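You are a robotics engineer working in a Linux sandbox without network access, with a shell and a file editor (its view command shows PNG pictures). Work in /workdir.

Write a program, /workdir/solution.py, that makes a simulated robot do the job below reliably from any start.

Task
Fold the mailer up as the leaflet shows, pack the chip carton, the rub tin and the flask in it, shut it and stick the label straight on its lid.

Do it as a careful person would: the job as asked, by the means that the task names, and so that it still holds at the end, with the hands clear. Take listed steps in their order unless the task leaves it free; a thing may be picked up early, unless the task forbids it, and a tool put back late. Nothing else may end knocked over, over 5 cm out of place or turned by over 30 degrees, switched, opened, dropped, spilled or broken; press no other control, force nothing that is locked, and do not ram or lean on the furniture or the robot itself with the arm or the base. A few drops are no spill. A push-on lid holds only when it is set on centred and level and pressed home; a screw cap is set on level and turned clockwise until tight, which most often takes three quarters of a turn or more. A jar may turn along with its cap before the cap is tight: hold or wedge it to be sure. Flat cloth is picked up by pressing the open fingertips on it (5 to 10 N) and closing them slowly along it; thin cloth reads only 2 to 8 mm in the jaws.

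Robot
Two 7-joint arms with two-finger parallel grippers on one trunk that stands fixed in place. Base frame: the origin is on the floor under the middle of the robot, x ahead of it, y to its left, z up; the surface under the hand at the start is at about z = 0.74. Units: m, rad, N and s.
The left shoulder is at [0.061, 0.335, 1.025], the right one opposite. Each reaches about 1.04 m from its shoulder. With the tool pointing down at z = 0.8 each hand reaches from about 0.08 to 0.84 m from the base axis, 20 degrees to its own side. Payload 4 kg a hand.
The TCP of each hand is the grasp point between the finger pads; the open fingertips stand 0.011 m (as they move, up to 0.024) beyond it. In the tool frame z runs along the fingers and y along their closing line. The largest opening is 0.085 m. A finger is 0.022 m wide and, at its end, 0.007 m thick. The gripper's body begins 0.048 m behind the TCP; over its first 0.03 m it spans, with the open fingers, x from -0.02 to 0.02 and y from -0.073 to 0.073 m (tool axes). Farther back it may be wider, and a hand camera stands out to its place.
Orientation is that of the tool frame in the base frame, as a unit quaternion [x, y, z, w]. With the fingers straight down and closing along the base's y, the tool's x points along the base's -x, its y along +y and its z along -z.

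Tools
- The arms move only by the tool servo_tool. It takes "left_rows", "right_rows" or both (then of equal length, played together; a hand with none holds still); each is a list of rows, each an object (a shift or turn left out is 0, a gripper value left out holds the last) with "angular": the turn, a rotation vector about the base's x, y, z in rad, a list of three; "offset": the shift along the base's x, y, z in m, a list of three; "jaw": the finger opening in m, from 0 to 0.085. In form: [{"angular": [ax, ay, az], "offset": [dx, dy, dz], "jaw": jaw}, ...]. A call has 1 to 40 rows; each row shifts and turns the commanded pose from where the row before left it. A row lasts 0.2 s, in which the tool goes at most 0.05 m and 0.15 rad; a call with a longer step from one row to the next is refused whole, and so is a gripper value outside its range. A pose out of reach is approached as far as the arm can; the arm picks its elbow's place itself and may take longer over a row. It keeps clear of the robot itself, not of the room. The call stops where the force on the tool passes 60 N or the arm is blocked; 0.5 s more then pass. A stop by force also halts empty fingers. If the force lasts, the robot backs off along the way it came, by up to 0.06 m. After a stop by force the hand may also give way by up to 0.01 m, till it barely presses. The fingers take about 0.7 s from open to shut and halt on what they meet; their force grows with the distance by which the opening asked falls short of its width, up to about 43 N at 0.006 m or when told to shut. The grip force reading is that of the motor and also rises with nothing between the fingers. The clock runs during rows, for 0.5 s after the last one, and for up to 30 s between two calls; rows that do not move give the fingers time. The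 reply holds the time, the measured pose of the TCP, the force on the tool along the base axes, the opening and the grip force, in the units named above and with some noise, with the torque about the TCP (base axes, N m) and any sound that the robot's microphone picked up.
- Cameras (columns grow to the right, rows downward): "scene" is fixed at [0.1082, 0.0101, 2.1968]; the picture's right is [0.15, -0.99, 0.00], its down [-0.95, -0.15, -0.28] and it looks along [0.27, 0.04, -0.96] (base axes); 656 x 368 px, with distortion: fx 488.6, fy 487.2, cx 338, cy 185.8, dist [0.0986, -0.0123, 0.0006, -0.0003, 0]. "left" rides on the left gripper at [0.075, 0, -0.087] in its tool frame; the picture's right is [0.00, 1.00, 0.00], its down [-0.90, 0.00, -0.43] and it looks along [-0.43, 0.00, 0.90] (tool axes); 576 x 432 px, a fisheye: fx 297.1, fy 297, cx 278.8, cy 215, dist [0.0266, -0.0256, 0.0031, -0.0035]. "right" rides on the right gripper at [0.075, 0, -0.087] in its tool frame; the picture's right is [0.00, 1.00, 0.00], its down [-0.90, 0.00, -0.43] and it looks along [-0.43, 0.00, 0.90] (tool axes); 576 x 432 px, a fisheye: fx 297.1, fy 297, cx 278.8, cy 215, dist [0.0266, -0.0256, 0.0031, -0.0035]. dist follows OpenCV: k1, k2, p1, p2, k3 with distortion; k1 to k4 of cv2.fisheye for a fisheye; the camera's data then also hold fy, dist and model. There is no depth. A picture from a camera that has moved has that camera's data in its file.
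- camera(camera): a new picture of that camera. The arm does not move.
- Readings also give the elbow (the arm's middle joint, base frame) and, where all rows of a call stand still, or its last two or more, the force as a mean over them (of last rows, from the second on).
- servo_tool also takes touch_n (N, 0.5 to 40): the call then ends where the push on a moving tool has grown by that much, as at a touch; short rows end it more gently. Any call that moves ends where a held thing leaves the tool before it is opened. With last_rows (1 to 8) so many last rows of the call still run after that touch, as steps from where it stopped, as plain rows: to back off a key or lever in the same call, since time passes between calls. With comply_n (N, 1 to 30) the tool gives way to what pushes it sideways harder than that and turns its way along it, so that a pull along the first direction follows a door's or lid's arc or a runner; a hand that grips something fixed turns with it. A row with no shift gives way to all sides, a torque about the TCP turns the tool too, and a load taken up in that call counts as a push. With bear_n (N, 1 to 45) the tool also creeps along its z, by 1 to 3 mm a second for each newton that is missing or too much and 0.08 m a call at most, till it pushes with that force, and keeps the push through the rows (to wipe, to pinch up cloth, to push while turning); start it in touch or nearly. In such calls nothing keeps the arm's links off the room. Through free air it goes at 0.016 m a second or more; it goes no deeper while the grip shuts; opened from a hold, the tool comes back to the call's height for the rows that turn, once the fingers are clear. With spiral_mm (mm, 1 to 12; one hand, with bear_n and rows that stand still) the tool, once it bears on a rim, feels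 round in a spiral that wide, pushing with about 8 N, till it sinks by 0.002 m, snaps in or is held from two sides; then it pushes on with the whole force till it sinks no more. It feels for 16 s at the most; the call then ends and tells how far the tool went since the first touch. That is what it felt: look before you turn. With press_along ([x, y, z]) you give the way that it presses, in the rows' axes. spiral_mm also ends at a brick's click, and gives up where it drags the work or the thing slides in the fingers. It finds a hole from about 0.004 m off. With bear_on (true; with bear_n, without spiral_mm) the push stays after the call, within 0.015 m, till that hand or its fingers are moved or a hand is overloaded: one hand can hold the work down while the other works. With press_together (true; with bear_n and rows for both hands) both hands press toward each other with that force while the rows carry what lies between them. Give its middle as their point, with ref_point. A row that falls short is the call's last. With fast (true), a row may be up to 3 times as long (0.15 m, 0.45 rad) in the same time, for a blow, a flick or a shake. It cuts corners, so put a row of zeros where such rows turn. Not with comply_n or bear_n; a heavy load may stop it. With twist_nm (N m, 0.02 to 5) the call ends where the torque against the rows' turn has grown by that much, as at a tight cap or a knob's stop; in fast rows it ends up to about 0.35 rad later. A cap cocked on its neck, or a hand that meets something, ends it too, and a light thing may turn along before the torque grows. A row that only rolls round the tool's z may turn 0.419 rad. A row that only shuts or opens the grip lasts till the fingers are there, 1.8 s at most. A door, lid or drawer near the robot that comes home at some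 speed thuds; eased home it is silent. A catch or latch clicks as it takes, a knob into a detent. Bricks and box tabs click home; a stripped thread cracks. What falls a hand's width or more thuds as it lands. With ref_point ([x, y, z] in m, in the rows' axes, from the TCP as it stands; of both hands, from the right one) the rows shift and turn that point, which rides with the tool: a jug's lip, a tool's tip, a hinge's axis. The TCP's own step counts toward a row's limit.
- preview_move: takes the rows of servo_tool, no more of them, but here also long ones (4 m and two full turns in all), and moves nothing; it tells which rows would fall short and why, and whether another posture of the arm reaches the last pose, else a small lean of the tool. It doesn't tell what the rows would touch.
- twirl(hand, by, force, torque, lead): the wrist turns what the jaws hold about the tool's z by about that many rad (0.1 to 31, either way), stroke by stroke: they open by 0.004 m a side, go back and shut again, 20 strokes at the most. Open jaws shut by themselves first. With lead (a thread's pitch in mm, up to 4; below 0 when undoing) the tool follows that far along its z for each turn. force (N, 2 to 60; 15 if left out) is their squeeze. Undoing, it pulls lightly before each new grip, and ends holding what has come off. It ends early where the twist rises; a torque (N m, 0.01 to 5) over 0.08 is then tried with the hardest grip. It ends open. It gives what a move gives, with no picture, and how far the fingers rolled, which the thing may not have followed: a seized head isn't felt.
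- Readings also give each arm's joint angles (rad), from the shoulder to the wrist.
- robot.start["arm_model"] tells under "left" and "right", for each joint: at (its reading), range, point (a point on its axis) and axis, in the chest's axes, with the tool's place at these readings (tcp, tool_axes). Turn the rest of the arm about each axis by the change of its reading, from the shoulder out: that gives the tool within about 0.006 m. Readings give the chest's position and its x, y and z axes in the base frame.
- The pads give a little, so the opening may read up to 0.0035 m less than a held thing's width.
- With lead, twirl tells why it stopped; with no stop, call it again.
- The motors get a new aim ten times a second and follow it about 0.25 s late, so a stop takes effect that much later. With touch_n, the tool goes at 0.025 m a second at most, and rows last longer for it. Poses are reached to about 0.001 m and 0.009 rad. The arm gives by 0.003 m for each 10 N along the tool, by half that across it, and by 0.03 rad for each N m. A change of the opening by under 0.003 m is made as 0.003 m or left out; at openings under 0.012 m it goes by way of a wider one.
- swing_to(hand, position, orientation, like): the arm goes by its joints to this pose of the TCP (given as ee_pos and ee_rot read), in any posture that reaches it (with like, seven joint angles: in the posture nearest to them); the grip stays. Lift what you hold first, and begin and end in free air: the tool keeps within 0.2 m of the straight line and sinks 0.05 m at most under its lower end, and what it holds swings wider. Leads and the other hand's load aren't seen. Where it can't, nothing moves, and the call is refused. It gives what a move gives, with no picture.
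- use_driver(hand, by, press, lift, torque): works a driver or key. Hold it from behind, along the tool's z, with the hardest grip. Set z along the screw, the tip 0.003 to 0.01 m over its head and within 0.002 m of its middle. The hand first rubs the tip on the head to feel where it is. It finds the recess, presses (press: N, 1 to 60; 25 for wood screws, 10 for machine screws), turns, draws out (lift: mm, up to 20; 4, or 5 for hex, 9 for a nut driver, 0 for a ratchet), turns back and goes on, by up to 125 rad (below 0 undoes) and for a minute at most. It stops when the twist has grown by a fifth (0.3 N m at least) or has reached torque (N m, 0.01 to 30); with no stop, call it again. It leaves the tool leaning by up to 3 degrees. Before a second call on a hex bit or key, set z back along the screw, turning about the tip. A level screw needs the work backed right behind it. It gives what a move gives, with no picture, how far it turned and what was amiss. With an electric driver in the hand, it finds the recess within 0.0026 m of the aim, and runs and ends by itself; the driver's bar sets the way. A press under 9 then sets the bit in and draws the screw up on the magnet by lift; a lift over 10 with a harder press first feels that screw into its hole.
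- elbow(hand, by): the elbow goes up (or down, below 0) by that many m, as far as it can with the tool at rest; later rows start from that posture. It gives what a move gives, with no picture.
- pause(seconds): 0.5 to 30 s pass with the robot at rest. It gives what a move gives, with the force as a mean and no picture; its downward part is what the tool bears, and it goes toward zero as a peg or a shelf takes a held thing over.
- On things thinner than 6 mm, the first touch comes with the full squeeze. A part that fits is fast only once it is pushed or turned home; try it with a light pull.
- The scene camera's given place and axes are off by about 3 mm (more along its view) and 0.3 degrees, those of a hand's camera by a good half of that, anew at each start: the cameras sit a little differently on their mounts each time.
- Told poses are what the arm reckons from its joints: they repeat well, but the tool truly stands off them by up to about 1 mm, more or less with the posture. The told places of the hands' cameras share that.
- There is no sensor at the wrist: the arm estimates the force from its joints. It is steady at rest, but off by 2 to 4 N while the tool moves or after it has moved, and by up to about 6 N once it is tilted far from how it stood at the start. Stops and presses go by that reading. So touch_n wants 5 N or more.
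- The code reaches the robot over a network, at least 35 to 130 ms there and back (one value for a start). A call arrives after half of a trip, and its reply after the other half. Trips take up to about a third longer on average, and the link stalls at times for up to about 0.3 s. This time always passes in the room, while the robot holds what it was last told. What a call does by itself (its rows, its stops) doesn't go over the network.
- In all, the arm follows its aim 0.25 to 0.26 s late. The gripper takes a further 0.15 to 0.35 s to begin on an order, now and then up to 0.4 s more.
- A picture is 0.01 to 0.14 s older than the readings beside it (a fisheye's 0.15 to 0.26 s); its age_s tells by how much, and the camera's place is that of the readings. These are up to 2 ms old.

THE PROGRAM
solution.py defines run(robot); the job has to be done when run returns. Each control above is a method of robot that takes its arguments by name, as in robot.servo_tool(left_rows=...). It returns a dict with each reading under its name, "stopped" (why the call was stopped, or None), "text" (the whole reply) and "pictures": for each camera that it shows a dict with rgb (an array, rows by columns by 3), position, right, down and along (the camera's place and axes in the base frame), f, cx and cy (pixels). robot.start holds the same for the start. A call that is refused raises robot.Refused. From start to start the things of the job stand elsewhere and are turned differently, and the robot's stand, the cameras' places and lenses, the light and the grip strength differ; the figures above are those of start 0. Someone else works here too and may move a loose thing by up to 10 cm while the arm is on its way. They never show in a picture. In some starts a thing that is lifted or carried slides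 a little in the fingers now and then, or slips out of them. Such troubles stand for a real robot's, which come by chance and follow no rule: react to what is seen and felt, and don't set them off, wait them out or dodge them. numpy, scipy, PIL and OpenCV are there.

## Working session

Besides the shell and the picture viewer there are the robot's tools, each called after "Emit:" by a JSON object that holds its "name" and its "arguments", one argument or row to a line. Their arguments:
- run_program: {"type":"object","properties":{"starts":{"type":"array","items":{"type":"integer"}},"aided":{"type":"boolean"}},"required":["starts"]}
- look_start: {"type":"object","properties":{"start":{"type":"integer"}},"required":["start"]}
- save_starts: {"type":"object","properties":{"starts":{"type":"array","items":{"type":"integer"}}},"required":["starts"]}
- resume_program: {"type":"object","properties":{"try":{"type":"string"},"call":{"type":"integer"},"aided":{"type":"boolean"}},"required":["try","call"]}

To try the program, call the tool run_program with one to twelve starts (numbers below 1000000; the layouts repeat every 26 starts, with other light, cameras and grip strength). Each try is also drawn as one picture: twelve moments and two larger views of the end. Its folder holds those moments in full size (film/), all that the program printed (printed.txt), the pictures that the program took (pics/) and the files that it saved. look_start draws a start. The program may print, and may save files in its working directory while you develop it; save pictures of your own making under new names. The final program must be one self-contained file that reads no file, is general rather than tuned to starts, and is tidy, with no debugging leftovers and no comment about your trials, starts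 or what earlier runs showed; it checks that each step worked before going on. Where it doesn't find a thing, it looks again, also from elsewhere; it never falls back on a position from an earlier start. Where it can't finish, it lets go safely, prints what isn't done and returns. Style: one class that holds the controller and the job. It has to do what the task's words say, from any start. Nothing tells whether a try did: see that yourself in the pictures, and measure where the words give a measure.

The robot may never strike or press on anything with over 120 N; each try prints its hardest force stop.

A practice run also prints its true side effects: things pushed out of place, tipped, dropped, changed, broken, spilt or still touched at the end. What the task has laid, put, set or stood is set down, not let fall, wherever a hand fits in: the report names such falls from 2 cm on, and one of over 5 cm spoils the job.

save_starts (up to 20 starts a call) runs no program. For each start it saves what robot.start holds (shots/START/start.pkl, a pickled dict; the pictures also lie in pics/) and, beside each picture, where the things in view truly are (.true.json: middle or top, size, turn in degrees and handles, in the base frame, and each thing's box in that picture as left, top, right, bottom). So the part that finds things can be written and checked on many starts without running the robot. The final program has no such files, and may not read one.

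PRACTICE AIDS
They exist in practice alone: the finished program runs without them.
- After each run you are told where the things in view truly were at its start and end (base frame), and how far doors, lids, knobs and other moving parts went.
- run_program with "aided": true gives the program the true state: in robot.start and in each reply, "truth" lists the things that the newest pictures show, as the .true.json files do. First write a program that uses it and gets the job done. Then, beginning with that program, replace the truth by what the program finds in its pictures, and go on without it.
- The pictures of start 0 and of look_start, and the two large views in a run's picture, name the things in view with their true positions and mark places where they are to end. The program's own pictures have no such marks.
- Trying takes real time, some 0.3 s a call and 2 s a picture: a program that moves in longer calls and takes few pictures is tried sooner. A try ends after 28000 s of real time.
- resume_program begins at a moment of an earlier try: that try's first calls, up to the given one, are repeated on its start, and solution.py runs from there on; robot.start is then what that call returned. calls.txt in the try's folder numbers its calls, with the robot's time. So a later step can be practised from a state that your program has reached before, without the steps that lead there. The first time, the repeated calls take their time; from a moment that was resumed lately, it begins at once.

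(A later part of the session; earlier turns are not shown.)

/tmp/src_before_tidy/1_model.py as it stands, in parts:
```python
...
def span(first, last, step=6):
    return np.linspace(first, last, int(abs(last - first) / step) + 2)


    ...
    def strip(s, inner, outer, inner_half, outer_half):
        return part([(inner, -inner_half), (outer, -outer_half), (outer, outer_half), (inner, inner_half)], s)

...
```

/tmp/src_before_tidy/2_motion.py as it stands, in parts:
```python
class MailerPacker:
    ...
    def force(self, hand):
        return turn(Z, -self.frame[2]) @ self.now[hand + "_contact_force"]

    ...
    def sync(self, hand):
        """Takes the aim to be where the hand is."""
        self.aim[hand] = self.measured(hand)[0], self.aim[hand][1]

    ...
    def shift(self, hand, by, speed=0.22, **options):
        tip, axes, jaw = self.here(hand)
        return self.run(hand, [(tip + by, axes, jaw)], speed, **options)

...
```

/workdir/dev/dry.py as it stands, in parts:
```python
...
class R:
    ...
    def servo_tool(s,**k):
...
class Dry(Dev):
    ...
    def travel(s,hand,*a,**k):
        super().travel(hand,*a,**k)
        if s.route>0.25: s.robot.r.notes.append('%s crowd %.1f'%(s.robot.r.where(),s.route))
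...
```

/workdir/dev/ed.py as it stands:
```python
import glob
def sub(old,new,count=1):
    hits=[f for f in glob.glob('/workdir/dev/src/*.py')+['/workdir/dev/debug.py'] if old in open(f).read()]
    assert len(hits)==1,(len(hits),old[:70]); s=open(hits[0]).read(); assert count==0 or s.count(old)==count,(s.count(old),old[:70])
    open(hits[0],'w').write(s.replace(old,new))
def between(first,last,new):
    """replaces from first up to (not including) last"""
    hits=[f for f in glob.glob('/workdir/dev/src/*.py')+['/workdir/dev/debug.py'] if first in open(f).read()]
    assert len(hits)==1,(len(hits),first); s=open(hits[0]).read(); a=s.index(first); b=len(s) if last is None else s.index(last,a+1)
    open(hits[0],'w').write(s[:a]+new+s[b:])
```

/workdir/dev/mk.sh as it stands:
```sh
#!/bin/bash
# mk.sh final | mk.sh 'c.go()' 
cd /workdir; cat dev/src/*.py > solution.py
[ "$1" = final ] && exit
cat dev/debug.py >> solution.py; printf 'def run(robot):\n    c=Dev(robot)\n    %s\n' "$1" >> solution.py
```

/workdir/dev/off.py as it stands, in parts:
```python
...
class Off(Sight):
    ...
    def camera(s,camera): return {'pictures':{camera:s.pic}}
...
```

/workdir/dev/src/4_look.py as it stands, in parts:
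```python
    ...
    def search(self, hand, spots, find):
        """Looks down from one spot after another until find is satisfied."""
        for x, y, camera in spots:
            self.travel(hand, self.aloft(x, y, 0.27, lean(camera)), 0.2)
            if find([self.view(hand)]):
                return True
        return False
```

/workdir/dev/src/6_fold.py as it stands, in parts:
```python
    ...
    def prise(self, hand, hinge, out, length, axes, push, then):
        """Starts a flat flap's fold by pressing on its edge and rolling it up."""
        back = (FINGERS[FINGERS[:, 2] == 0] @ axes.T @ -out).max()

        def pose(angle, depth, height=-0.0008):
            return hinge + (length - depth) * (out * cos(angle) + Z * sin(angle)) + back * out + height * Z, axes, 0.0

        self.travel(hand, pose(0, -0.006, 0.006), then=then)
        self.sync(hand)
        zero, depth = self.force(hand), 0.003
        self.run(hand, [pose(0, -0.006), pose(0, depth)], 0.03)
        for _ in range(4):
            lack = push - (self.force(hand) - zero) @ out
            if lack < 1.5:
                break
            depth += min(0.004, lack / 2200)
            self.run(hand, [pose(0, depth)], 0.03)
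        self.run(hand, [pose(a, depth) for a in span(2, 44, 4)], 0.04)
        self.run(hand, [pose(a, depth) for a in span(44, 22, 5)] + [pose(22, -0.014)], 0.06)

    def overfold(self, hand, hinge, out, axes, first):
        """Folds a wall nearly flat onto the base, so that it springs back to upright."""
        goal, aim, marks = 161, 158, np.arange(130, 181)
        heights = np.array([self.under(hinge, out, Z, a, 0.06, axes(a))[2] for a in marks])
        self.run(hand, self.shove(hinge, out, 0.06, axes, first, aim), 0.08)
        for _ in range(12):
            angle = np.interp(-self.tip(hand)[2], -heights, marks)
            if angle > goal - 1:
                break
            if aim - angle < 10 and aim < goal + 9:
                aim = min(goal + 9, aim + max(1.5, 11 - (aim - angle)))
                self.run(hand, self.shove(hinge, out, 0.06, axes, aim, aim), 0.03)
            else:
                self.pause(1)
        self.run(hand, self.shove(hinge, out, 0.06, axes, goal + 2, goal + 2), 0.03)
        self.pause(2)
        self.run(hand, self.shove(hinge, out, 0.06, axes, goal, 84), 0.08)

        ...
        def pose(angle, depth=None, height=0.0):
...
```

Emit:
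{"name": "resume_program", "arguments": {
  "try": "080_start608",
  "call": 46
}}

```text
start 608: the program ran to its end; ended at 123 s after 19 calls; force stops 0; side effects: wm box is still touched; wm box front is still touched; picture: runs/083_start608/film.png
truly, at the start (base frame, m): mailer middle [0.454, 0.075, 0.741], turned -116.0 degrees; chip carton middle [0.508, 0.464, 0.748], turned 92.0 degrees; mailer inside top [0.458, 0.073, 0.743], turned -116.0 degrees; rub tin middle [0.403, 0.467, 0.748], turned 129.0 degrees; flask middle [0.606, 0.438, 0.748], turned -115.0 degrees; label middle [0.504, -0.267, 0.815], turned -84.0 degrees; mailer right outer wall middle [0.395, -0.046, 0.741], turned to -0.0 degrees (shut 90.0, open 0.0); mailer right front ear middle [0.317, 0.007, 0.741], turned to -0.0 degrees (shut 90.0, open 0.0); mailer right wall top middle [0.378, -0.08, 0.741], turned to 0.0 degrees (shut 90.0, open 0.0); mailer right inner wall middle [0.361, -0.115, 0.741], turned to 0.0 degrees (shut 90.0, open 0.0); mailer front wall middle [0.37, 0.116, 0.741], turned to 0.0 degrees (shut 90.0, open 0.0); mailer right back ear middle [0.484, -0.076, 0.741], turned to 0.0 degrees (shut 90.0, open 0.0); mailer back wall middle [0.539, 0.033, 0.741], turned to -0.0 degrees (shut 90.0, open 0.0); mailer right lid wing middle [0.572, -0.11, 0.741], turned to 0.0 degrees (shut 90.0, open 0.0); mailer left front ear middle [0.425, 0.225, 0.741], turned to -0.0 degrees (shut 90.0, open 0.0); mailer left inner wall middle [0.548, 0.264, 0.741], turned to 0.0 degrees (shut 90.0, open 0.0)
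truly, at the end (base frame, m): mailer middle [0.449, 0.092, 0.741], turned -90.0 degrees; chip carton middle [0.508, 0.464, 0.748], turned 92.0 degrees; mailer inside top [0.453, 0.092, 0.743], turned -90.0 degrees; rub tin middle [0.403, 0.467, 0.748], turned 129.0 degrees; flask middle [0.606, 0.438, 0.748], turned -115.0 degrees; label middle [0.504, -0.267, 0.815], turned -84.0 degrees; mailer front wall middle [0.355, 0.092, 0.741], turned to -0.0 degrees (shut 90.0, open 0.0); mailer back wall middle [0.544, 0.093, 0.741], turned to 0.0 degrees (shut 90.0, open 0.0); mailer left back ear middle [0.542, 0.214, 0.742], turned to 0.0 degrees (shut 90.0, open 0.0); mailer left outer wall middle [0.448, 0.226, 0.742], turned to 0.0 degrees (shut 90.0, open 0.0); mailer right front ear middle [0.357, -0.03, 0.742], turned to 0.0 degrees (shut 90.0, open 0.0); mailer left wall top middle [0.448, 0.265, 0.742], turned to 0.0 degrees (shut 90.0, open 0.0); mailer left front ear middle [0.355, 0.213, 0.742], turned to 1.3 degrees (shut 90.0, open 0.0); mailer lid middle [0.637, 0.093, 0.742], turned to -0.0 degrees (shut 90.0, open 0.0); mailer right back ear middle [0.543, -0.029, 0.742], turned to 1.0 degrees (shut 90.0, open 0.0); mailer left lid wing middle [0.636, 0.207, 0.742], turned to 0.0 degrees (shut 90.0, open 0.0)
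truly, parts that move: mailer right outer wall turns from 90 (shut) to 0 (open) degrees: -0 at the start, -0 to -0 on the way, 0 at the end; mailer right front ear turns from 90 (shut) to 0 (open) degrees: -0 at the start, -0 to -0 on the way, 0 at the end; mailer right wall top turns from 90 (shut) to 0 (open) degrees: 0 at the start, 0 to 0 on the way, 0 at the end; mailer right inner wall turns from 90 (shut) to 0 (open) degrees: 0 at the start, 0 to 0 on the way, 0 at the end; mailer front wall turns from 90 (shut) to 0 (open) degrees: 0 at the start, 0 to 0 on the way, -0 at the end; mailer right back ear turns from 90 (shut) to 0 (open) degrees: 0 at the start, 0 to 1 on the way, 1 at the end; mailer back wall turns from 90 (shut) to 0 (open) degrees: -0 at the start, -0 to -0 on the way, 0 at the end; mailer right lid wing turns from 90 (shut) to 0 (open) degrees: 0 at the start, 0 to 0 on the way, 0 at the end
5], [0.706, 0.708, 0.018, 0.019], [1.3, -0.8, 0.8]] 0.0 [0.46, 1.02, -1.01, 1.78, 1.1, 1.01, -0.37]
down [[0.3064, 0.0698, 0.7697], [0.706, 0.708, 0.018, 0.019], [0.4, -1.5, 1.1]] 0.0 [0.46, 1.02, -1.01, 1.78, 1.11, 1.0, -0.37]
down [[0.3067, 0.0694, 0.7687], [0.706, 0.708, 0.018, 0.019], [0.8, -1.1, 0.5]] 0.0 [0.46, 1.03, -1.0, 1.78, 1.11, 1.0, -0.38]
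down [[0.3071, 0.069, 0.7674], [0.706, 0.708, 0.018, 0.019], [0.6, -0.6, 0.3]] 0.0 [0.46, 1.03, -1.0, 1.78, 1.11, 1.0, -0.38]
down [[0.3067, 0.069, 0.7667], [0.706, 0.708, 0.018, 0.019], [0.4, -0.2, 1.1]] 0.0 [0.46, 1.03, -1.0, 1.78, 1.11, 1.0, -0.38]
down [[0.3066, 0.0698, 0.7656], [0.706, 0.708, 0.018, 0.019], [0.0, -1.1, 1.5]] 0.0 [0.47, 1.03, -1.0, 1.78, 1.11, 1.0, -0.38]
down [[0.3062, 0.0698, 0.765], [0.706, 0.708, 0.018, 0.019], [0.5, -1.1, 2.3]] 0.0 [0.47, 1.03, -1.0, 1.78, 1.12, 1.0, -0.38]
down [[0.3069, 0.069, 0.7636], [0.706, 0.708, 0.018, 0.019], [-0.2, -0.4, 1.5]] 0.0 [0.46, 1.03, -1.0, 1.78, 1.12, 0.99, -0.38]
down [[0.3068, 0.0692, 0.7634], [0.706, 0.708, 0.018, 0.02], [0.1, -0.3, 3.4]] 0.0 [0.47, 1.03, -1.0, 1.78, 1.12, 0.99, -0.38]
down [[0.3068, 0.0692, 0.7634], [0.706, 0.707, 0.019, 0.019], [0.1, -0.8, 5.8]] 0.0 [0.47, 1.03, -1.0, 1.78, 1.12, 0.99, -0.38]
down [[0.3068, 0.0692, 0.7633], [0.706, 0.708, 0.018, 0.02], [-0.1, -1.4, 7.9]] 0.0 [0.47, 1.03, -1.0, 1.78, 1.12, 0.99, -0.38]
in [[0.3069, 0.0692, 0.7633], [0.706, 0.708, 0.017, 0.018], [-3.3, -2.4, 8.4]] 0.0 [0.46, 1.03, -1.0, 1.78, 1.11, 1.0, -0.37]
in [[0.3083, 0.07, 0.7633], [0.705, 0.709, 0.017, 0.018], [-3.8, -2.6, 8.7]] 0.0 [0.46, 1.04, -1.0, 1.77, 1.11, 1.0, -0.36]
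in [[0.3092, 0.0702, 0.7635], [0.706, 0.708, 0.017, 0.017], [-3.8, -2.3, 7.8]] 0.0 [0.46, 1.04, -1.0, 1.77, 1.11, 1.0, -0.36]
in [[0.3119, 0.0704, 0.7634], [0.706, 0.708, 0.017, 0.017], [-3.2, -0.8, 7.1]] 0.0 [0.46, 1.04, -1.0, 1.76, 1.11, 1.0, -0.36]
in [[0.3124, 0.0705, 0.7635], [0.705, 0.709, 0.016, 0.016], [-5.1, -1.2, 7.8]] 0.0 [0.46, 1.04, -1.0, 1.76, 1.11, 1.0, -0.35]
in [[0.3127, 0.0705, 0.7635], [0.704, 0.709, 0.015, 0.015], [-6.8, -0.9, 7.9]] 0.0 [0.45, 1.04, -1.0, 1.76, 1.1, 1.0, -0.34]
in [[0.3133, 0.0707, 0.7635], [0.705, 0.709, 0.014, 0.014], [-9.3, -1.8, 8.5]] 0.0 [0.45, 1.04, -1.0, 1.75, 1.1, 1.0, -0.34]
in [[0.3135, 0.0707, 0.7635], [0.704, 0.71, 0.014, 0.013], [-10.8, -1.5, 8.6]] 0.0 [0.45, 1.04, -1.0, 1.75, 1.1, 1.0, -0.33]
in [[0.3138, 0.0706, 0.7636], [0.703, 0.711, 0.012, 0.013], [-13.6, -2.3, 9.2]] 0.0 [0.45, 1.04, -1.0, 1.75, 1.1, 1.0, -0.32]
```

```bash
cd /workdir/runs; for k in "prise<crease_back" "lift_side<roll_side"; do echo $k; grep -h "$k" 07[0-4]*/log.txt 06[5-9]*/log.txt | python -c "
import sys,re
last=None;out=[]
for l in sys.stdin:
    n=int(l.split()[0])
    if last is None or n!=last+1: out.append([])
    last=n
    m=re.search(r'([lr])\((.*?)\) F\((.*?)\)',l); p=m.group(2).split(',');f=m.group(3).split(',')
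    out[-1].append((m.group(1),p[0],p[2],f[0],f[2],l.split('|')[-1].strip() if '|' in l else ''))
import collections
print(len(out))
print(' '.join('%s%s,%s/%s,%s'%o[0][:5] for o in out))
print([o for o in out if not any('=' in x[5] for x in o)])
"; done; cd ..; for d in runs/075* runs/080*; do echo -n "$(basename $d | cut -c10-):$(wc -l < $d/calls.txt) "; done
```

```text
prise<crease_back
45
l-156,0/-6,2 l-154,0/-3,3 l-155,0/-6,2 l-157,0/-5,1 l-156,0/-5,3 l-154,0/-2,3 l-155,0/-4,0 l-155,-0/-4,-0 l-156,0/-4,3 l-155,0/-3,1 l-155,0/-2,4 l-157,1/-6,3 l-157,-0/-2,0 l-155,0/-4,4 l-155,0/-2,1 l-155,0/-3,4 l-156,1/-3,-1 l-155,0/-5,5 l-155,1/-4,1 l-156,0/-6,4 l-155,-0/-4,2 l-154,0/1,1 l-156,0/-5,4 l-156,-0/-5,3 l-155,0/-2,1 l-156,0/-3,3 l-154,0/-2,4 l-156,0/-5,0 l-155,-1/-2,-1 l-156,-0/-5,3 l-155,0/-4,1 l-153,-0/-2,3 l-155,0/-4,2 l-154,0/-2,4 l-154,0/-4,2 l-155,0/-3,6 l-155,-0/-4,4 l-156,0/-3,4 l-156,0/-5,2 l-155,0/-2,4 l-156,0/-0,2 l-155,1/-3,6 l-156,0/-5,4 l-156,0/-6,2 l-157,0/-5,2
[]
lift_side<roll_side
97
l-250,1/-8,9 r250,1/3,4 l-250,1/-4,5 r250,2/3,6 l-249,1/-7,4 r250,1/4,5 l-250,1/-5,4 r250,1/6,4 l-250,1/-4,9 r250,1/7,3 l-249,1/-5,7 r250,1/7,6 l-250,1/-4,6 r250,1/6,8 l-249,1/-6,4 r250,1/4,3 l-250,1/-4,5 r250,1/6,8 l-250,1/-4,2 r250,1/6,7 l-249,1/-6,8 r250,1/6,7 l-251,1/-7,9 r250,1/5,7 l-252,1/-6,9 r250,1/3,6 l-251,1/-4,7 r251,1/5,6 l-248,1/-6,4 r250,1/4,6 l-250,1/-5,6 r250,1/4,5 l-249,1/-6,3 r250,1/5,5 l-249,1/-3,6 r249,1/5,5 l-248,1/-6,2 r250,1/4,6 l-254,3/-7,12 l-250,3/-5,8 r250,1/6,4 l-250,1/-6,8 r251,1/6,9 l-250,1/-5,4 r250,1/5,7 l-251,1/-5,10 r251,1/6,6 l-250,1/-5,4 r249,1/5,7 l-250,1/-7,6 r250,1/5,4 l-249,1/-5,4 r250,1/6,6 l-249,1/-4,1 r250,1/4,8 l-250,2/-5,4 r250,1/7,8 l-250,1/-5,5 r250,1/6,4 l-251,0/-3,4 r250,1/4,5 l-250,1/-5,7 r250,1/5,6 l-249,1/-6,5 r250,1/5,7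 l-248,1/-2,3 r250,1/6,7 l-249,1/-5,7 r249,1/4,4 l-249,1/-4,8 r250,1/8,6 l-249,1/-5,4 r250,1/6,6 l-250,1/-4,3 r250,1/8,7 l-250,1/-5,5 r250,2/4,4 l-251,1/-4,6 r249,1/4,4 l-250,1/-5,5 r250,1/6,3 l-250,1/-4,7 r250,1/5,6 l-250,1/-1,7 l-247,1/-3,7 r251,1/4,6 l-250,2/-7,9 r250,1/7,7 r249,1/4,7 l-250,1/-4,7 r249,1/5,5 l-250,1/-8,7 r250,1/8,5 l-250,1/-5,2 l-254,1/-10,7 r250,1/5,4 r250,1/6,6
[[('l', '-254', '3', '-7', '12', ''), ('l', '-239', '28', '2', '0', ''), ('l', '-220', '56', '1', '-1', ''), ('l', '-191', '82', '1', '-0', ''), ('l', '-258', '56', '2', '0', '')], [('r', '249', '1', '4', '7', ''), ('r', '236', '29', '5', '0', ''), ('r', '218', '57', '3', '0', ''), ('r', '189', '83', '4', '-1', ''), ('r', '256', '57', '2', '-0', '')]]
546:522 549:570 550:517 551:634 559:583 560:634 561:612 564:537 565:578 566:591 569:89 571:569 599:529 600:515 603:579 604:518 605:575 606:532 607:570 608:117 618:538 619:527 621:610 622:537 
```

```bash
cd /workdir/dev; cat R2; ./R2 074 | cut -c1-230 | head -60
```

```text
#!/usr/bin/env python
"""R2 runprefix... : the seating, by cycle: opening, force, state at the end of each"""
import sys,glob,re
for p in sys.argv[1:]:
  for d in sorted(glob.glob('/workdir/runs/%s*'%p)):
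    st={}; cur=None; out=[]
    for l in open(d+'/log.txt'):
        if l.startswith('==') or l.startswith('END'):
            if cur: out.append(' '.join(cur))
            cur=[l.split()[3][0].upper()] if 'roll the' in l else None; pk=None; first=True
            if cur: s=l.split()[3][0]
        if l[0].isdigit():
            for k,v in re.findall(r'(\w+)=(-?\d+)',l): st[k]=v
            if cur and ('roll_side' in l or 'seat' in l):
                f=re.search(s+r'\((\S+?),(\S+?),(\S+?)\) F\((\S+?),\S+,(-?\d+)\) o(\S+)',l)
                if not f: continue
                now='%s/%s'%tuple(st.get(s+k,'0') for k in('wt','iw')); F=int(f.group(5)); txt='%s u%s z%s F%s,%d o%s'%(now,f.group(1).lstrip('-'),f.group(3),f.group(4),F,f.group(6))
                if 'seat' in l and first: cur.append('['+prev+']'); first=False
                prev=now+' o'+f.group(6)
                if 'click' in l: cur.append(txt+'*'); pk=None; out.append(' '.join(cur)); cur=None
                elif F>36: pk=txt
                elif pk and F<20: cur.append(pk+';'); pk=None
    print(d.split('/')[-1].replace('start',''),' | '.join(out)[:330])
074_521 L [69/111 o9.6] 69/111 u94 z13 F-4,37 o10.4; 69/109 u94 z12 F-6,46 o10.4; 81/99 u94 z12 F2,11 o9.6* | R [70/110 o9.6] 81/99 u94 z16 F5,4 o9.6*
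074_522 L [69/111 o9.1] 69/111 u92 z12 F-10,48 o11.2; 81/100 u93 z12 F-5,11 o9.7* | R [76/105 o9.1] 80/100 u94 z17 F-2,1 o9.7*
074_526 L [69/111 o9.1] 69/109 u94 z12 F-8,52 o11.3; 81/100 u94 z12 F-4,13 o9.1* | R 80/100 u94 z21 F1,0 o9.1*
074_527 L [69/110 o9.2] 80/100 u93 z12 F-3,18 o9.6* | R 80/101 u93 z24 F-1,4 o11.5*
074_528 L [58/122 o9.2] 80/100 u93 z12 F-1,26 o10.1* | R [78/102 o9.2] 81/100 u93 z14 F0,1 o10.5*
074_529 L [71/109 o9.2] 80/99 u94 z12 F1,7 o10.0* | R 80/101 u94 z24 F2,4 o11.5*
074_530 L | L [69/109 o9.1] 80/100 u93 z13 F3,8 o9.5* | R [57/122 o9.1] 69/109 u92 z12 F12,44 o11.2; 81/99 u93 z12 F6,16 o9.5*
074_531 L [74/106 o9.4] 79/99 u93 z12 F-0,8 o10.5* | R 80/99 u94 z19 F2,2 o12.1*
074_532 L [73/107 o9.1] 82/99 u95 z11 F-3,12 o9.1* | R [58/122 o9.1] 83/97 u94 z11 F-1,31 o9.7*
074_536 L [69/110 o9.3] 80/100 u93 z12 F0,8 o9.6* | R [69/110 o9.3] 80/100 u93 z16 F1,4 o9.6*
074_537 L [69/113 o9.2] 81/99 u94 z12 F-4,14 o9.2* | R [69/110 o9.2] 80/100 u93 z12 F3,12 o9.6*
074_542 L [70/110 o9.2] 79/101 u93 z13 F-5,16 o9.6* | R [69/112 o9.2] 79/100 u94 z12 F0,6 o10.4*
```

```bash
cd /workdir/runs; python - <<'E'
import glob,re
for d in sorted(glob.glob('07[2-4]*')):
    st={}; on=None; out=[]
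    for l in open(d+'/log.txt'):
        if l.startswith('=='):
            if on: out.append(' '.join(cur))
            on=None; s=l.split()[3][0] if 'roll the' in l else None; cur=[str(s).upper()]
        if l[0].isdigit():
            for k,v in re.findall(r'(\w+)=(-?\d+)',l): st[k]=v
            if s and 'click' in l: on=True
            if on and 'seat' in l:
                f=re.search(s+r'\((\S+?),(\S+?),(\S+?)\) F\((\S+?),\S+,(-?\d+)\) o(\S+)',l)
                if f:
                    t='%s(z%s,F%s/%s,o%d)'%(st.get(s+'wt'),f.group(3),f.group(4),f.group(5),round(float(f.group(6))))
                    cur.append(t)
    for o in out:
        p=o.split(); 
        if d.startswith('074'): print(d[-3:],p[0],p[1],'..',' '.join(p[-6:-1]))
E
```

```text
521 L 81(z12,F2/11,o10) .. 81(z12,F2/11,o10) 81(z12,F1/18,o10) 88(z11,F-1/27,o10) 88(z12,F3/0,o10) 88(z12,F1/1,o25)
521 R 81(z16,F5/4,o10) .. 83(z12,F6/15,o10) 86(z11,F7/21,o10) 90(z11,F9/28,o10) 90(z11,F5/-0,o10) 90(z13,F1/0,o25)
522 L 81(z12,F-5/11,o10) .. 86(z11,F-7/26,o9) 89(z11,F-2/4,o10) 89(z10,F-5/37,o10) 92(z12,F-2/0,o10) 92(z12,F-1/1,o25)
522 R 80(z17,F-2/1,o10) .. 85(z11,F-0/18,o10) 89(z11,F1/25,o10) 93(z10,F2/34,o9) 93(z12,F-3/-2,o10) 93(z13,F-1/-2,o25)
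526 L 81(z12,F-4/13,o9) .. 86(z12,F-3/4,o10) 86(z11,F-4/26,o9) 90(z10,F-5/34,o9) 90(z12,F-0/-1,o10) 90(z12,F-0/2,o25)
526 R 80(z22,F0/0,o16) .. 86(z11,F4/19,o10) 90(z10,F6/25,o10) 92(z10,F6/32,o10) 92(z12,F3/-1,o10) 92(z13,F1/0,o25)
527 L 80(z12,F-3/18,o10) .. 80(z12,F-3/18,o10) 84(z12,F-4/26,o10) 88(z11,F-5/34,o10) 88(z12,F-2/-1,o10) 88(z14,F1/-2,o25)
527 R 80(z23,F-2/-1,o16) .. 87(z11,F2/19,o10) 92(z11,F3/27,o11) 94(z10,F4/36,o11) 94(z12,F-0/-0,o10) 94(z12,F-0/-1,o26)
528 L 80(z12,F-1/26,o10) .. L 80(z12,F-1/26,o10) 83(z11,F-2/35,o10) 87(z13,F1/0,o10) 87(z13,F3/1,o25)
528 R 81(z14,F0/1,o10) .. 86(z11,F3/17,o11) 88(z11,F3/22,o11) 90(z11,F5/30,o11) 90(z12,F1/2,o10) 90(z13,F-1/-1,o26)
529 L 80(z12,F1/7,o10) .. 81(z11,F-0/15,o10) 87(z11,F-1/22,o10) 91(z10,F-3/29,o10) 91(z11,F-1/1,o10) 91(z13,F-1/1,o25)
529 R 80(z22,F1/0,o16) .. 82(z12,F3/18,o9) 82(z12,F5/25,o9) 85(z11,F6/32,o9) 85(z12,F-2/-2,o9) 85(z13,F-2/-2,o24)
530 L 80(z13,F3/8,o10) .. 84(z12,F2/16,o10) 89(z12,F1/25,o10) 93(z11,F-1/34,o9) 93(z13,F1/0,o10) 93(z13,F-0/1,o25)
530 R 81(z12,F6/16,o10) .. 81(z12,F1/1,o10) 81(z12,F7/21,o10) 86(z11,F7/27,o10) 86(z12,F2/-0,o10) 86(z13,F1/-1,o25)
531 L 79(z12,F-0/8,o10) .. 81(z12,F-0/15,o10) 87(z11,F-1/24,o10) 92(z10,F-2/32,o10) 92(z12,F-0/3,o10) 92(z13,F-1/3,o25)
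531 R 80(z23,F1/1,o16) .. 80(z11,F3/17,o11) 86(z10,F4/22,o11) 90(z10,F6/28,o11) 90(z11,F2/1,o10) 90(z13,F-0/2,o25)
532 L 82(z11,F-3/12,o9) .. 82(z11,F-3/12,o9) 82(z11,F-3/20,o10) 89(z10,F-4/30,o10) 89(z11,F-1/-0,o10) 89(z13,F-1/-1,o25)
532 R 83(z11,F-1/31,o10) .. R 83(z11,F-1/31,o10) 87(z10,F1/8,o10) 87(z11,F-0/5,o10) 87(z13,F1/2,o25)
536 L 80(z12,F0/8,o10) .. 80(z12,F-1/17,o9) 87(z11,F-2/23,o9) 90(z10,F-3/30,o10) 90(z11,F-1/3,o10) 90(z12,F1/2,o25)
536 R 80(z16,F1/4,o10) .. 80(z11,F2/16,o10) 86(z11,F5/22,o9) 90(z10,F5/29,o10) 90(z11,F1/-1,o10) 90(z13,F1/1,o25)
537 L 81(z12,F-4/14,o9) .. 81(z12,F-4/14,o9) 86(z11,F-5/21,o10) 90(z10,F-6/29,o10) 90(z13,F-3/-3,o10) 90(z13,F-3/-1,o25)
537 R 80(z12,F3/12,o10) .. 80(z12,F4/17,o9) 86(z11,F4/23,o9) 90(z10,F6/30,o10) 90(z11,F1/-1,o10) 90(z13,F0/-0,o25)
542 L 79(z13,F-5/16,o10) .. 79(z13,F-5/16,o10) 79(z12,F-6/24,o10) 86(z11,F-7/31,o10) 86(z12,F-5/0,o10) 86(z13,F-1/-0,o25)
542 R 79(z12,F0/6,o10) .. 81(z11,F3/17,o11) 86(z11,F5/23,o11) 90(z11,F6/30,o11) 90(z12,F2/1,o10) 90(z13,F3/1,o25)
```

```bash
cd /workdir/runs; for d in 074*; do echo -n "${d: -3}: "; awk '/seat_side/{f=1} f' $d/log.txt | grep -E "[lr]wt=" | grep -v FIT | python -c "
import sys,re
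o=[]
for l in sys.stdin:
    for k,v in re.findall(r'([lr]wt)=(-?\d+)(?!\d*/)',l):
        if int(v)>=83: o.append('%s%s@%s'%(k[0],v,l.split()[2].split('<')[0][:9]))
print(' '.join(o))"; done; grep -n "abs(.*) *>" ../dev/debug.py | head
```

```text
521: l88@seat_side r100@roll_side r83@seat_side r86@seat_side r90@seat_side
522: l86@seat_side l89@seat_side l92@seat_side r87@roll_side r98@roll_side r85@seat_side r89@seat_side r93@seat_side l90@smooth_la
526: l86@seat_side l90@seat_side r99@roll_side r86@seat_side r90@seat_side r92@seat_side
527: l84@seat_side l88@seat_side r99@roll_side r87@seat_side r92@seat_side r94@seat_side
528: l83@seat_side l87@seat_side r99@roll_side r86@seat_side r88@seat_side r90@seat_side
529: l87@seat_side l91@seat_side r99@roll_side r85@seat_side
530: l84@seat_side l89@seat_side l93@seat_side r86@seat_side
531: l87@seat_side l92@seat_side r100@roll_side r86@seat_side r90@seat_side
532: l89@seat_side r83@seat_side r87@seat_side
536: l87@seat_side l90@seat_side r100@roll_side r86@seat_side r90@seat_side
537: l86@seat_side l90@seat_side r98@roll_side r86@seat_side r90@seat_side l88@steer
542: l86@seat_side r99@roll_side r86@seat_side r90@seat_side
40:            if 'now' in t and abs(t['now']-self.last.get(n,0))>1.9: self.last[n]=t['now']; out.append('%s=%d'%(ab(n),round(t['now'])))
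43:                if 'held' not in self.last or abs(q-self.last['held']).max()>2: self.last['held']=q; out.append('held(%s)'%fmt(q))
46:                if n in self.last and abs(p-self.last[n]).max()>2.5 and (n not in self.task.values() or n=='label'): out.append('%s(%s)'%(n.split()[-1],fmt(p)))
47:                if n not in self.last or abs(p-self.last[n]).max()>2.5: self.last[n]=p
52:        hands=[h for h in SIDES if h+'_rows' in kw or kw.get('hand')==h or abs(self.force(h)-self.seen[h]).max()>5]
```

```bash
cd /workdir/runs; for s in 606 604; do python - <<E
L=[l.split() for l in open('080_start$s/calls.txt')]
for i,l in enumerate(L[:-1]):
    if l[3]=='pause' and L[i+1][3]!='camera': print(l[0],l[1],round(float(l[1])-float(L[i-1][1]),1),end=' | ')
print()
E
done
cat > /workdir/solution.py <<'E'
import numpy as np
def show(robot, r, tag):
    t = {t["name"]: t.get("now") for t in robot.camera(camera="right").get("truth", [])}
    print(tag, np.round(r["right_ee_pos"],4).tolist(), np.round(r["right_contact_force"]).tolist(), r["right_opening"], t.get("mailer right wall top"), t.get("mailer right inner wall"), t.get("mailer right outer wall"))
def run(robot):
    show(robot, robot.start, "start")
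    for i in range(4):
        r = robot.servo_tool(right_rows=[{"offset":[0,0,-0.0025]}])
        show(robot, r, "down")
        if r["right_contact_force"][2] > 46: break
    show(robot, robot.servo_tool(right_rows=[{"offset":[0,0,0.004]}]*7), "up")
E
```

```text
109 222.3 2.6 | 130 264.2 1.5 | 134 268.7 1.6 | 139 275.4 2.6 | 158 320.4 1.6 | 162 324.9 1.6 | 167 331.5 2.5 | 192 384.5 4.6 | 197 408.1 4.6 | 225 458.8 1.5 | 255 536.9 4.6 | 260 559.8 4.6 | 289 611.2 1.6 | 412 846.5 4.6 | 431 881.8 4.5 | 456 940.3 5.6 | 
90 237.7 2.6 | 110 280.0 1.6 | 113 283.6 1.6 | 119 291.6 2.6 | 139 339.5 1.6 | 143 344.1 1.6 | 147 350.0 2.6 | 177 424.4 4.6 | 182 447.7 4.6 | 210 502.7 1.6 | 239 568.5 4.6 | 244 591.6 4.6 | 275 656.2 1.6 | 397 881.1 4.6 | 416 918.5 4.7 | 440 966.9 5.6 | 
```

Emit:
{"name": "resume_program", "arguments": {
  "try": "080_start606",
  "call": 289,
  "aided": true
}}

```text
start 606: the program ran to its end; ended at 618 s after 11 calls; force stops 0; side effects: wm box front is still touched; wm box right side is still touched; picture: runs/084_start606/film.png
truly, at the start (base frame, m): mailer middle [0.512, 0.032, 0.741], turned -93.0 degrees; chip carton middle [0.442, 0.451, 0.748], turned -140.0 degrees; mailer inside top [0.516, 0.032, 0.743], turned -93.0 degrees; rub tin middle [0.571, 0.509, 0.748], turned 16.0 degrees; flask middle [0.676, 0.237, 0.748], turned 16.0 degrees; label middle [0.459, -0.294, 0.815], turned -82.0 degrees; mailer right front ear middle [0.413, -0.085, 0.741], turned to -0.0 degrees (shut 90.0, open 0.0); mailer right outer wall middle [0.505, -0.102, 0.741], turned to -0.0 degrees (shut 90.0, open 0.0); mailer right wall top middle [0.503, -0.141, 0.741], turned to 0.0 degrees (shut 90.0, open 0.0);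 mailer front wall middle [0.418, 0.037, 0.741], turned to 0.0 degrees (shut 90.0, open 0.0); mailer right inner wall middle [0.501, -0.179, 0.741], turned to 0.0 degrees (shut 90.0, open 0.0); mailer right back ear middle [0.599, -0.094, 0.741], turned to 0.0 degrees (shut 90.0, open 0.0); mailer back wall middle [0.607, 0.027, 0.741], turned to -0.0 degrees (shut 90.0, open 0.0); label feeder middle [0.494, -0.289, 0.777], turned -82.0 degrees; mailer left front ear middle [0.425, 0.158, 0.741], turned to -0.0 degrees (shut 90.0, open 0.0); mailer left outer wall middle [0.519, 0.166, 0.741], turned to -0.0 degrees (shut 90.0, open 0.0)
truly, at the end (base frame, m): mailer middle [0.449, 0.181, 0.746], turned -89.0 degrees; chip carton middle [0.442, 0.451, 0.748], turned -140.0 degrees; mailer inside top [0.453, 0.181, 0.747], turned -89.0 degrees; rub tin middle [0.571, 0.509, 0.748], turned 16.0 degrees; flask middle [0.69, 0.313, 0.748], turned 16.0 degrees; mailer right back ear middle [0.481, 0.086, 0.782], turned to 89.5 degrees (shut 90.0, open 0.0); mailer right inner wall middle [0.448, 0.09, 0.782], turned to 89.9 degrees (shut 90.0, open 0.0); mailer right outer wall middle [0.448, 0.083, 0.782], turned to 89.6 degrees (shut 90.0, open 0.0); mailer right wall top middle [0.446, 0.086, 0.817], turned to 89.5 degrees (shut 90.0, open 0.0); mailer right front ear middle [0.417, 0.086, 0.778], turned to 89.5 degrees (shut 90.0, open 0.0); mailer left front ear middle [0.414, 0.276, 0.777], turned to 89.5 degrees (shut 90.0, open 0.0); mailer front wall middle [0.389, 0.18, 0.777], turned to 91.1 degrees (shut 90.0, open 0.0); mailer left wall top middle [0.444, 0.277, 0.816], turned to 91.6 degrees (shut 90.0, open 0.0); mailer left inner wall middle [0.446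, 0.273, 0.781], turned to 87.8 degrees (shut 90.0, open 0.0); mailer left outer wall middle [0.446, 0.28, 0.781], turned to 89.6 degrees (shut 90.0, open 0.0); mailer right lid wing middle [0.503, 0.069, 0.878], turned to 0.0 degrees (shut 90.0, open 0.0)
truly, parts that move: mailer right front ear turns from 90 (shut) to 0 (open) degrees: -0 at the start, -69.8 to 153.8 on the way, 89.5 at the end; mailer right outer wall turns from 90 (shut) to 0 (open) degrees: -0 at the start, -0.9 to 90.4 on the way, 89.6 at the end; mailer right wall top turns from 90 (shut) to 0 (open) degrees: 0 at the start, -0.9 to 90.2 on the way, 89.5 at the end; mailer front wall turns from 90 (shut) to 0 (open) degrees: 0 at the start, 0 to 160.7 on the way, 91.1 at the end; mailer right inner wall turns from 90 (shut) to 0 (open) degrees: 0 at the start, 0 to 138.8 on the way, 89.9 at the end; mailer right back ear turns from 90 (shut) to 0 (open) degrees: 0 at the start, -67.9 to 151.6 on the way, 89.5 at the end; mailer back wall turns from 90 (shut) to 0 (open) degrees: -0 at the start, -0 to 160.1 on the way, 88.6 at the end; mailer left front ear turns from 90 (shut) to 0 (open) degrees: -0 at the start, -69.8 to 153.8 on the way, 89.5 at the end
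start [0.4682, 0.0858, 0.7742] [-4.0, -12.0, 31.0] 0.0096 80.3 100.0 90.0
down [0.468, 0.0873, 0.7738] [-1.0, -6.0, 4.0] 0.0109 90.2 89.2 89.7
down [0.4684, 0.0877, 0.7735] [-1.0, -6.0, 7.0] 0.0109 90.2 89.2 89.7
down [0.4687, 0.0878, 0.7733] [-2.0, -7.0, 12.0] 0.0109 90.2 89.2 89.9
down [0.4688, 0.088, 0.7732] [-3.0, -8.0, 15.0] 0.0112 90.2 89.2 90.1
up [0.4679, 0.0868, 0.7918] [0.0, -5.0, 1.0] 0.0109 89.5 89.9 89.6
```

```bash
cd /workdir/dev; python - <<'E'
from ed import *
between('''        self.travel(hand, pose(0, -0.006, 0.006), then=then)
''','''        self.run(hand, [pose(a, depth) for a in span(2, 44, 4)], 0.04)
''','''        self.travel(hand, pose(0, -0.006, 0.006), then=then)
        self.sync(hand)
        zero, depth = self.force(hand), 0.003
        for low in (-0.0015, -0.0025, -0.0035):  # a fingertip that doesn't bear on the table rides over the edge
            self.run(hand, [pose(0, -0.006, low)], 0.03)
            if (self.force(hand) - zero)[2] > 4:
                break
        for _ in range(5):
            self.run(hand, [pose(0, depth, low)], 0.03)
            lack = push - (self.force(hand) - zero) @ out
            if lack < 1.5:
                break
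            depth += min(0.004, lack / 2200)
''')
sub('''            for _ in range(12):
                if self.force(hand)[2] > (27 if "click" in self.sounds else 42):
                    break
                self.shift(hand, -0.004 * Z, 0.02)
''','''            for _ in range(16):
                lack = (33 if "click" in self.sounds else 42) - self.force(hand)[2]
                if lack < 0:
                    break
                self.shift(hand, -min(0.004, 0.002 + lack / 4000) * Z, 0.02)
''')
E
./mk.sh 'c.go(0,4)'; grep -n "def prise" -A24 src/6_fold.py
```

```text
38:    def prise(self, hand, hinge, out, length, axes, push, then):
39-        """Starts a flat flap's fold by pressing on its edge and rolling it up."""
40-        back = (FINGERS[FINGERS[:, 2] == 0] @ axes.T @ -out).max()
41-
42-        def pose(angle, depth, height=-0.0008):
43-            return hinge + (length - depth) * (out * cos(angle) + Z * sin(angle)) + back * out + height * Z, axes, 0.0
44-
45-        self.travel(hand, pose(0, -0.006, 0.006), then=then)
46-        self.sync(hand)
47-        zero, depth = self.force(hand), 0.003
48-        for low in (-0.0015, -0.0025, -0.0035):  # a fingertip that doesn't bear on the table rides over the edge
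49-            self.run(hand, [pose(0, -0.006, low)], 0.03)
50-            if (self.force(hand) - zero)[2] > 4:
51-                break
52-        for _ in range(5):
53-            self.run(hand, [pose(0, depth, low)], 0.03)
54-            lack = push - (self.force(hand) - zero) @ out
55-            if lack < 1.5:
56-                break
57-            depth += min(0.004, lack / 2200)
58-        self.run(hand, [pose(a, depth) for a in span(2, 44, 4)], 0.04)
59-        self.run(hand, [pose(a, depth) for a in span(44, 22, 5)] + [pose(22, -0.014)], 0.06)
60-
61-    def overfold(self, hand, hinge, out, axes, first):
62-        """Folds a wall nearly flat onto the base, so that it springs back to upright."""
```

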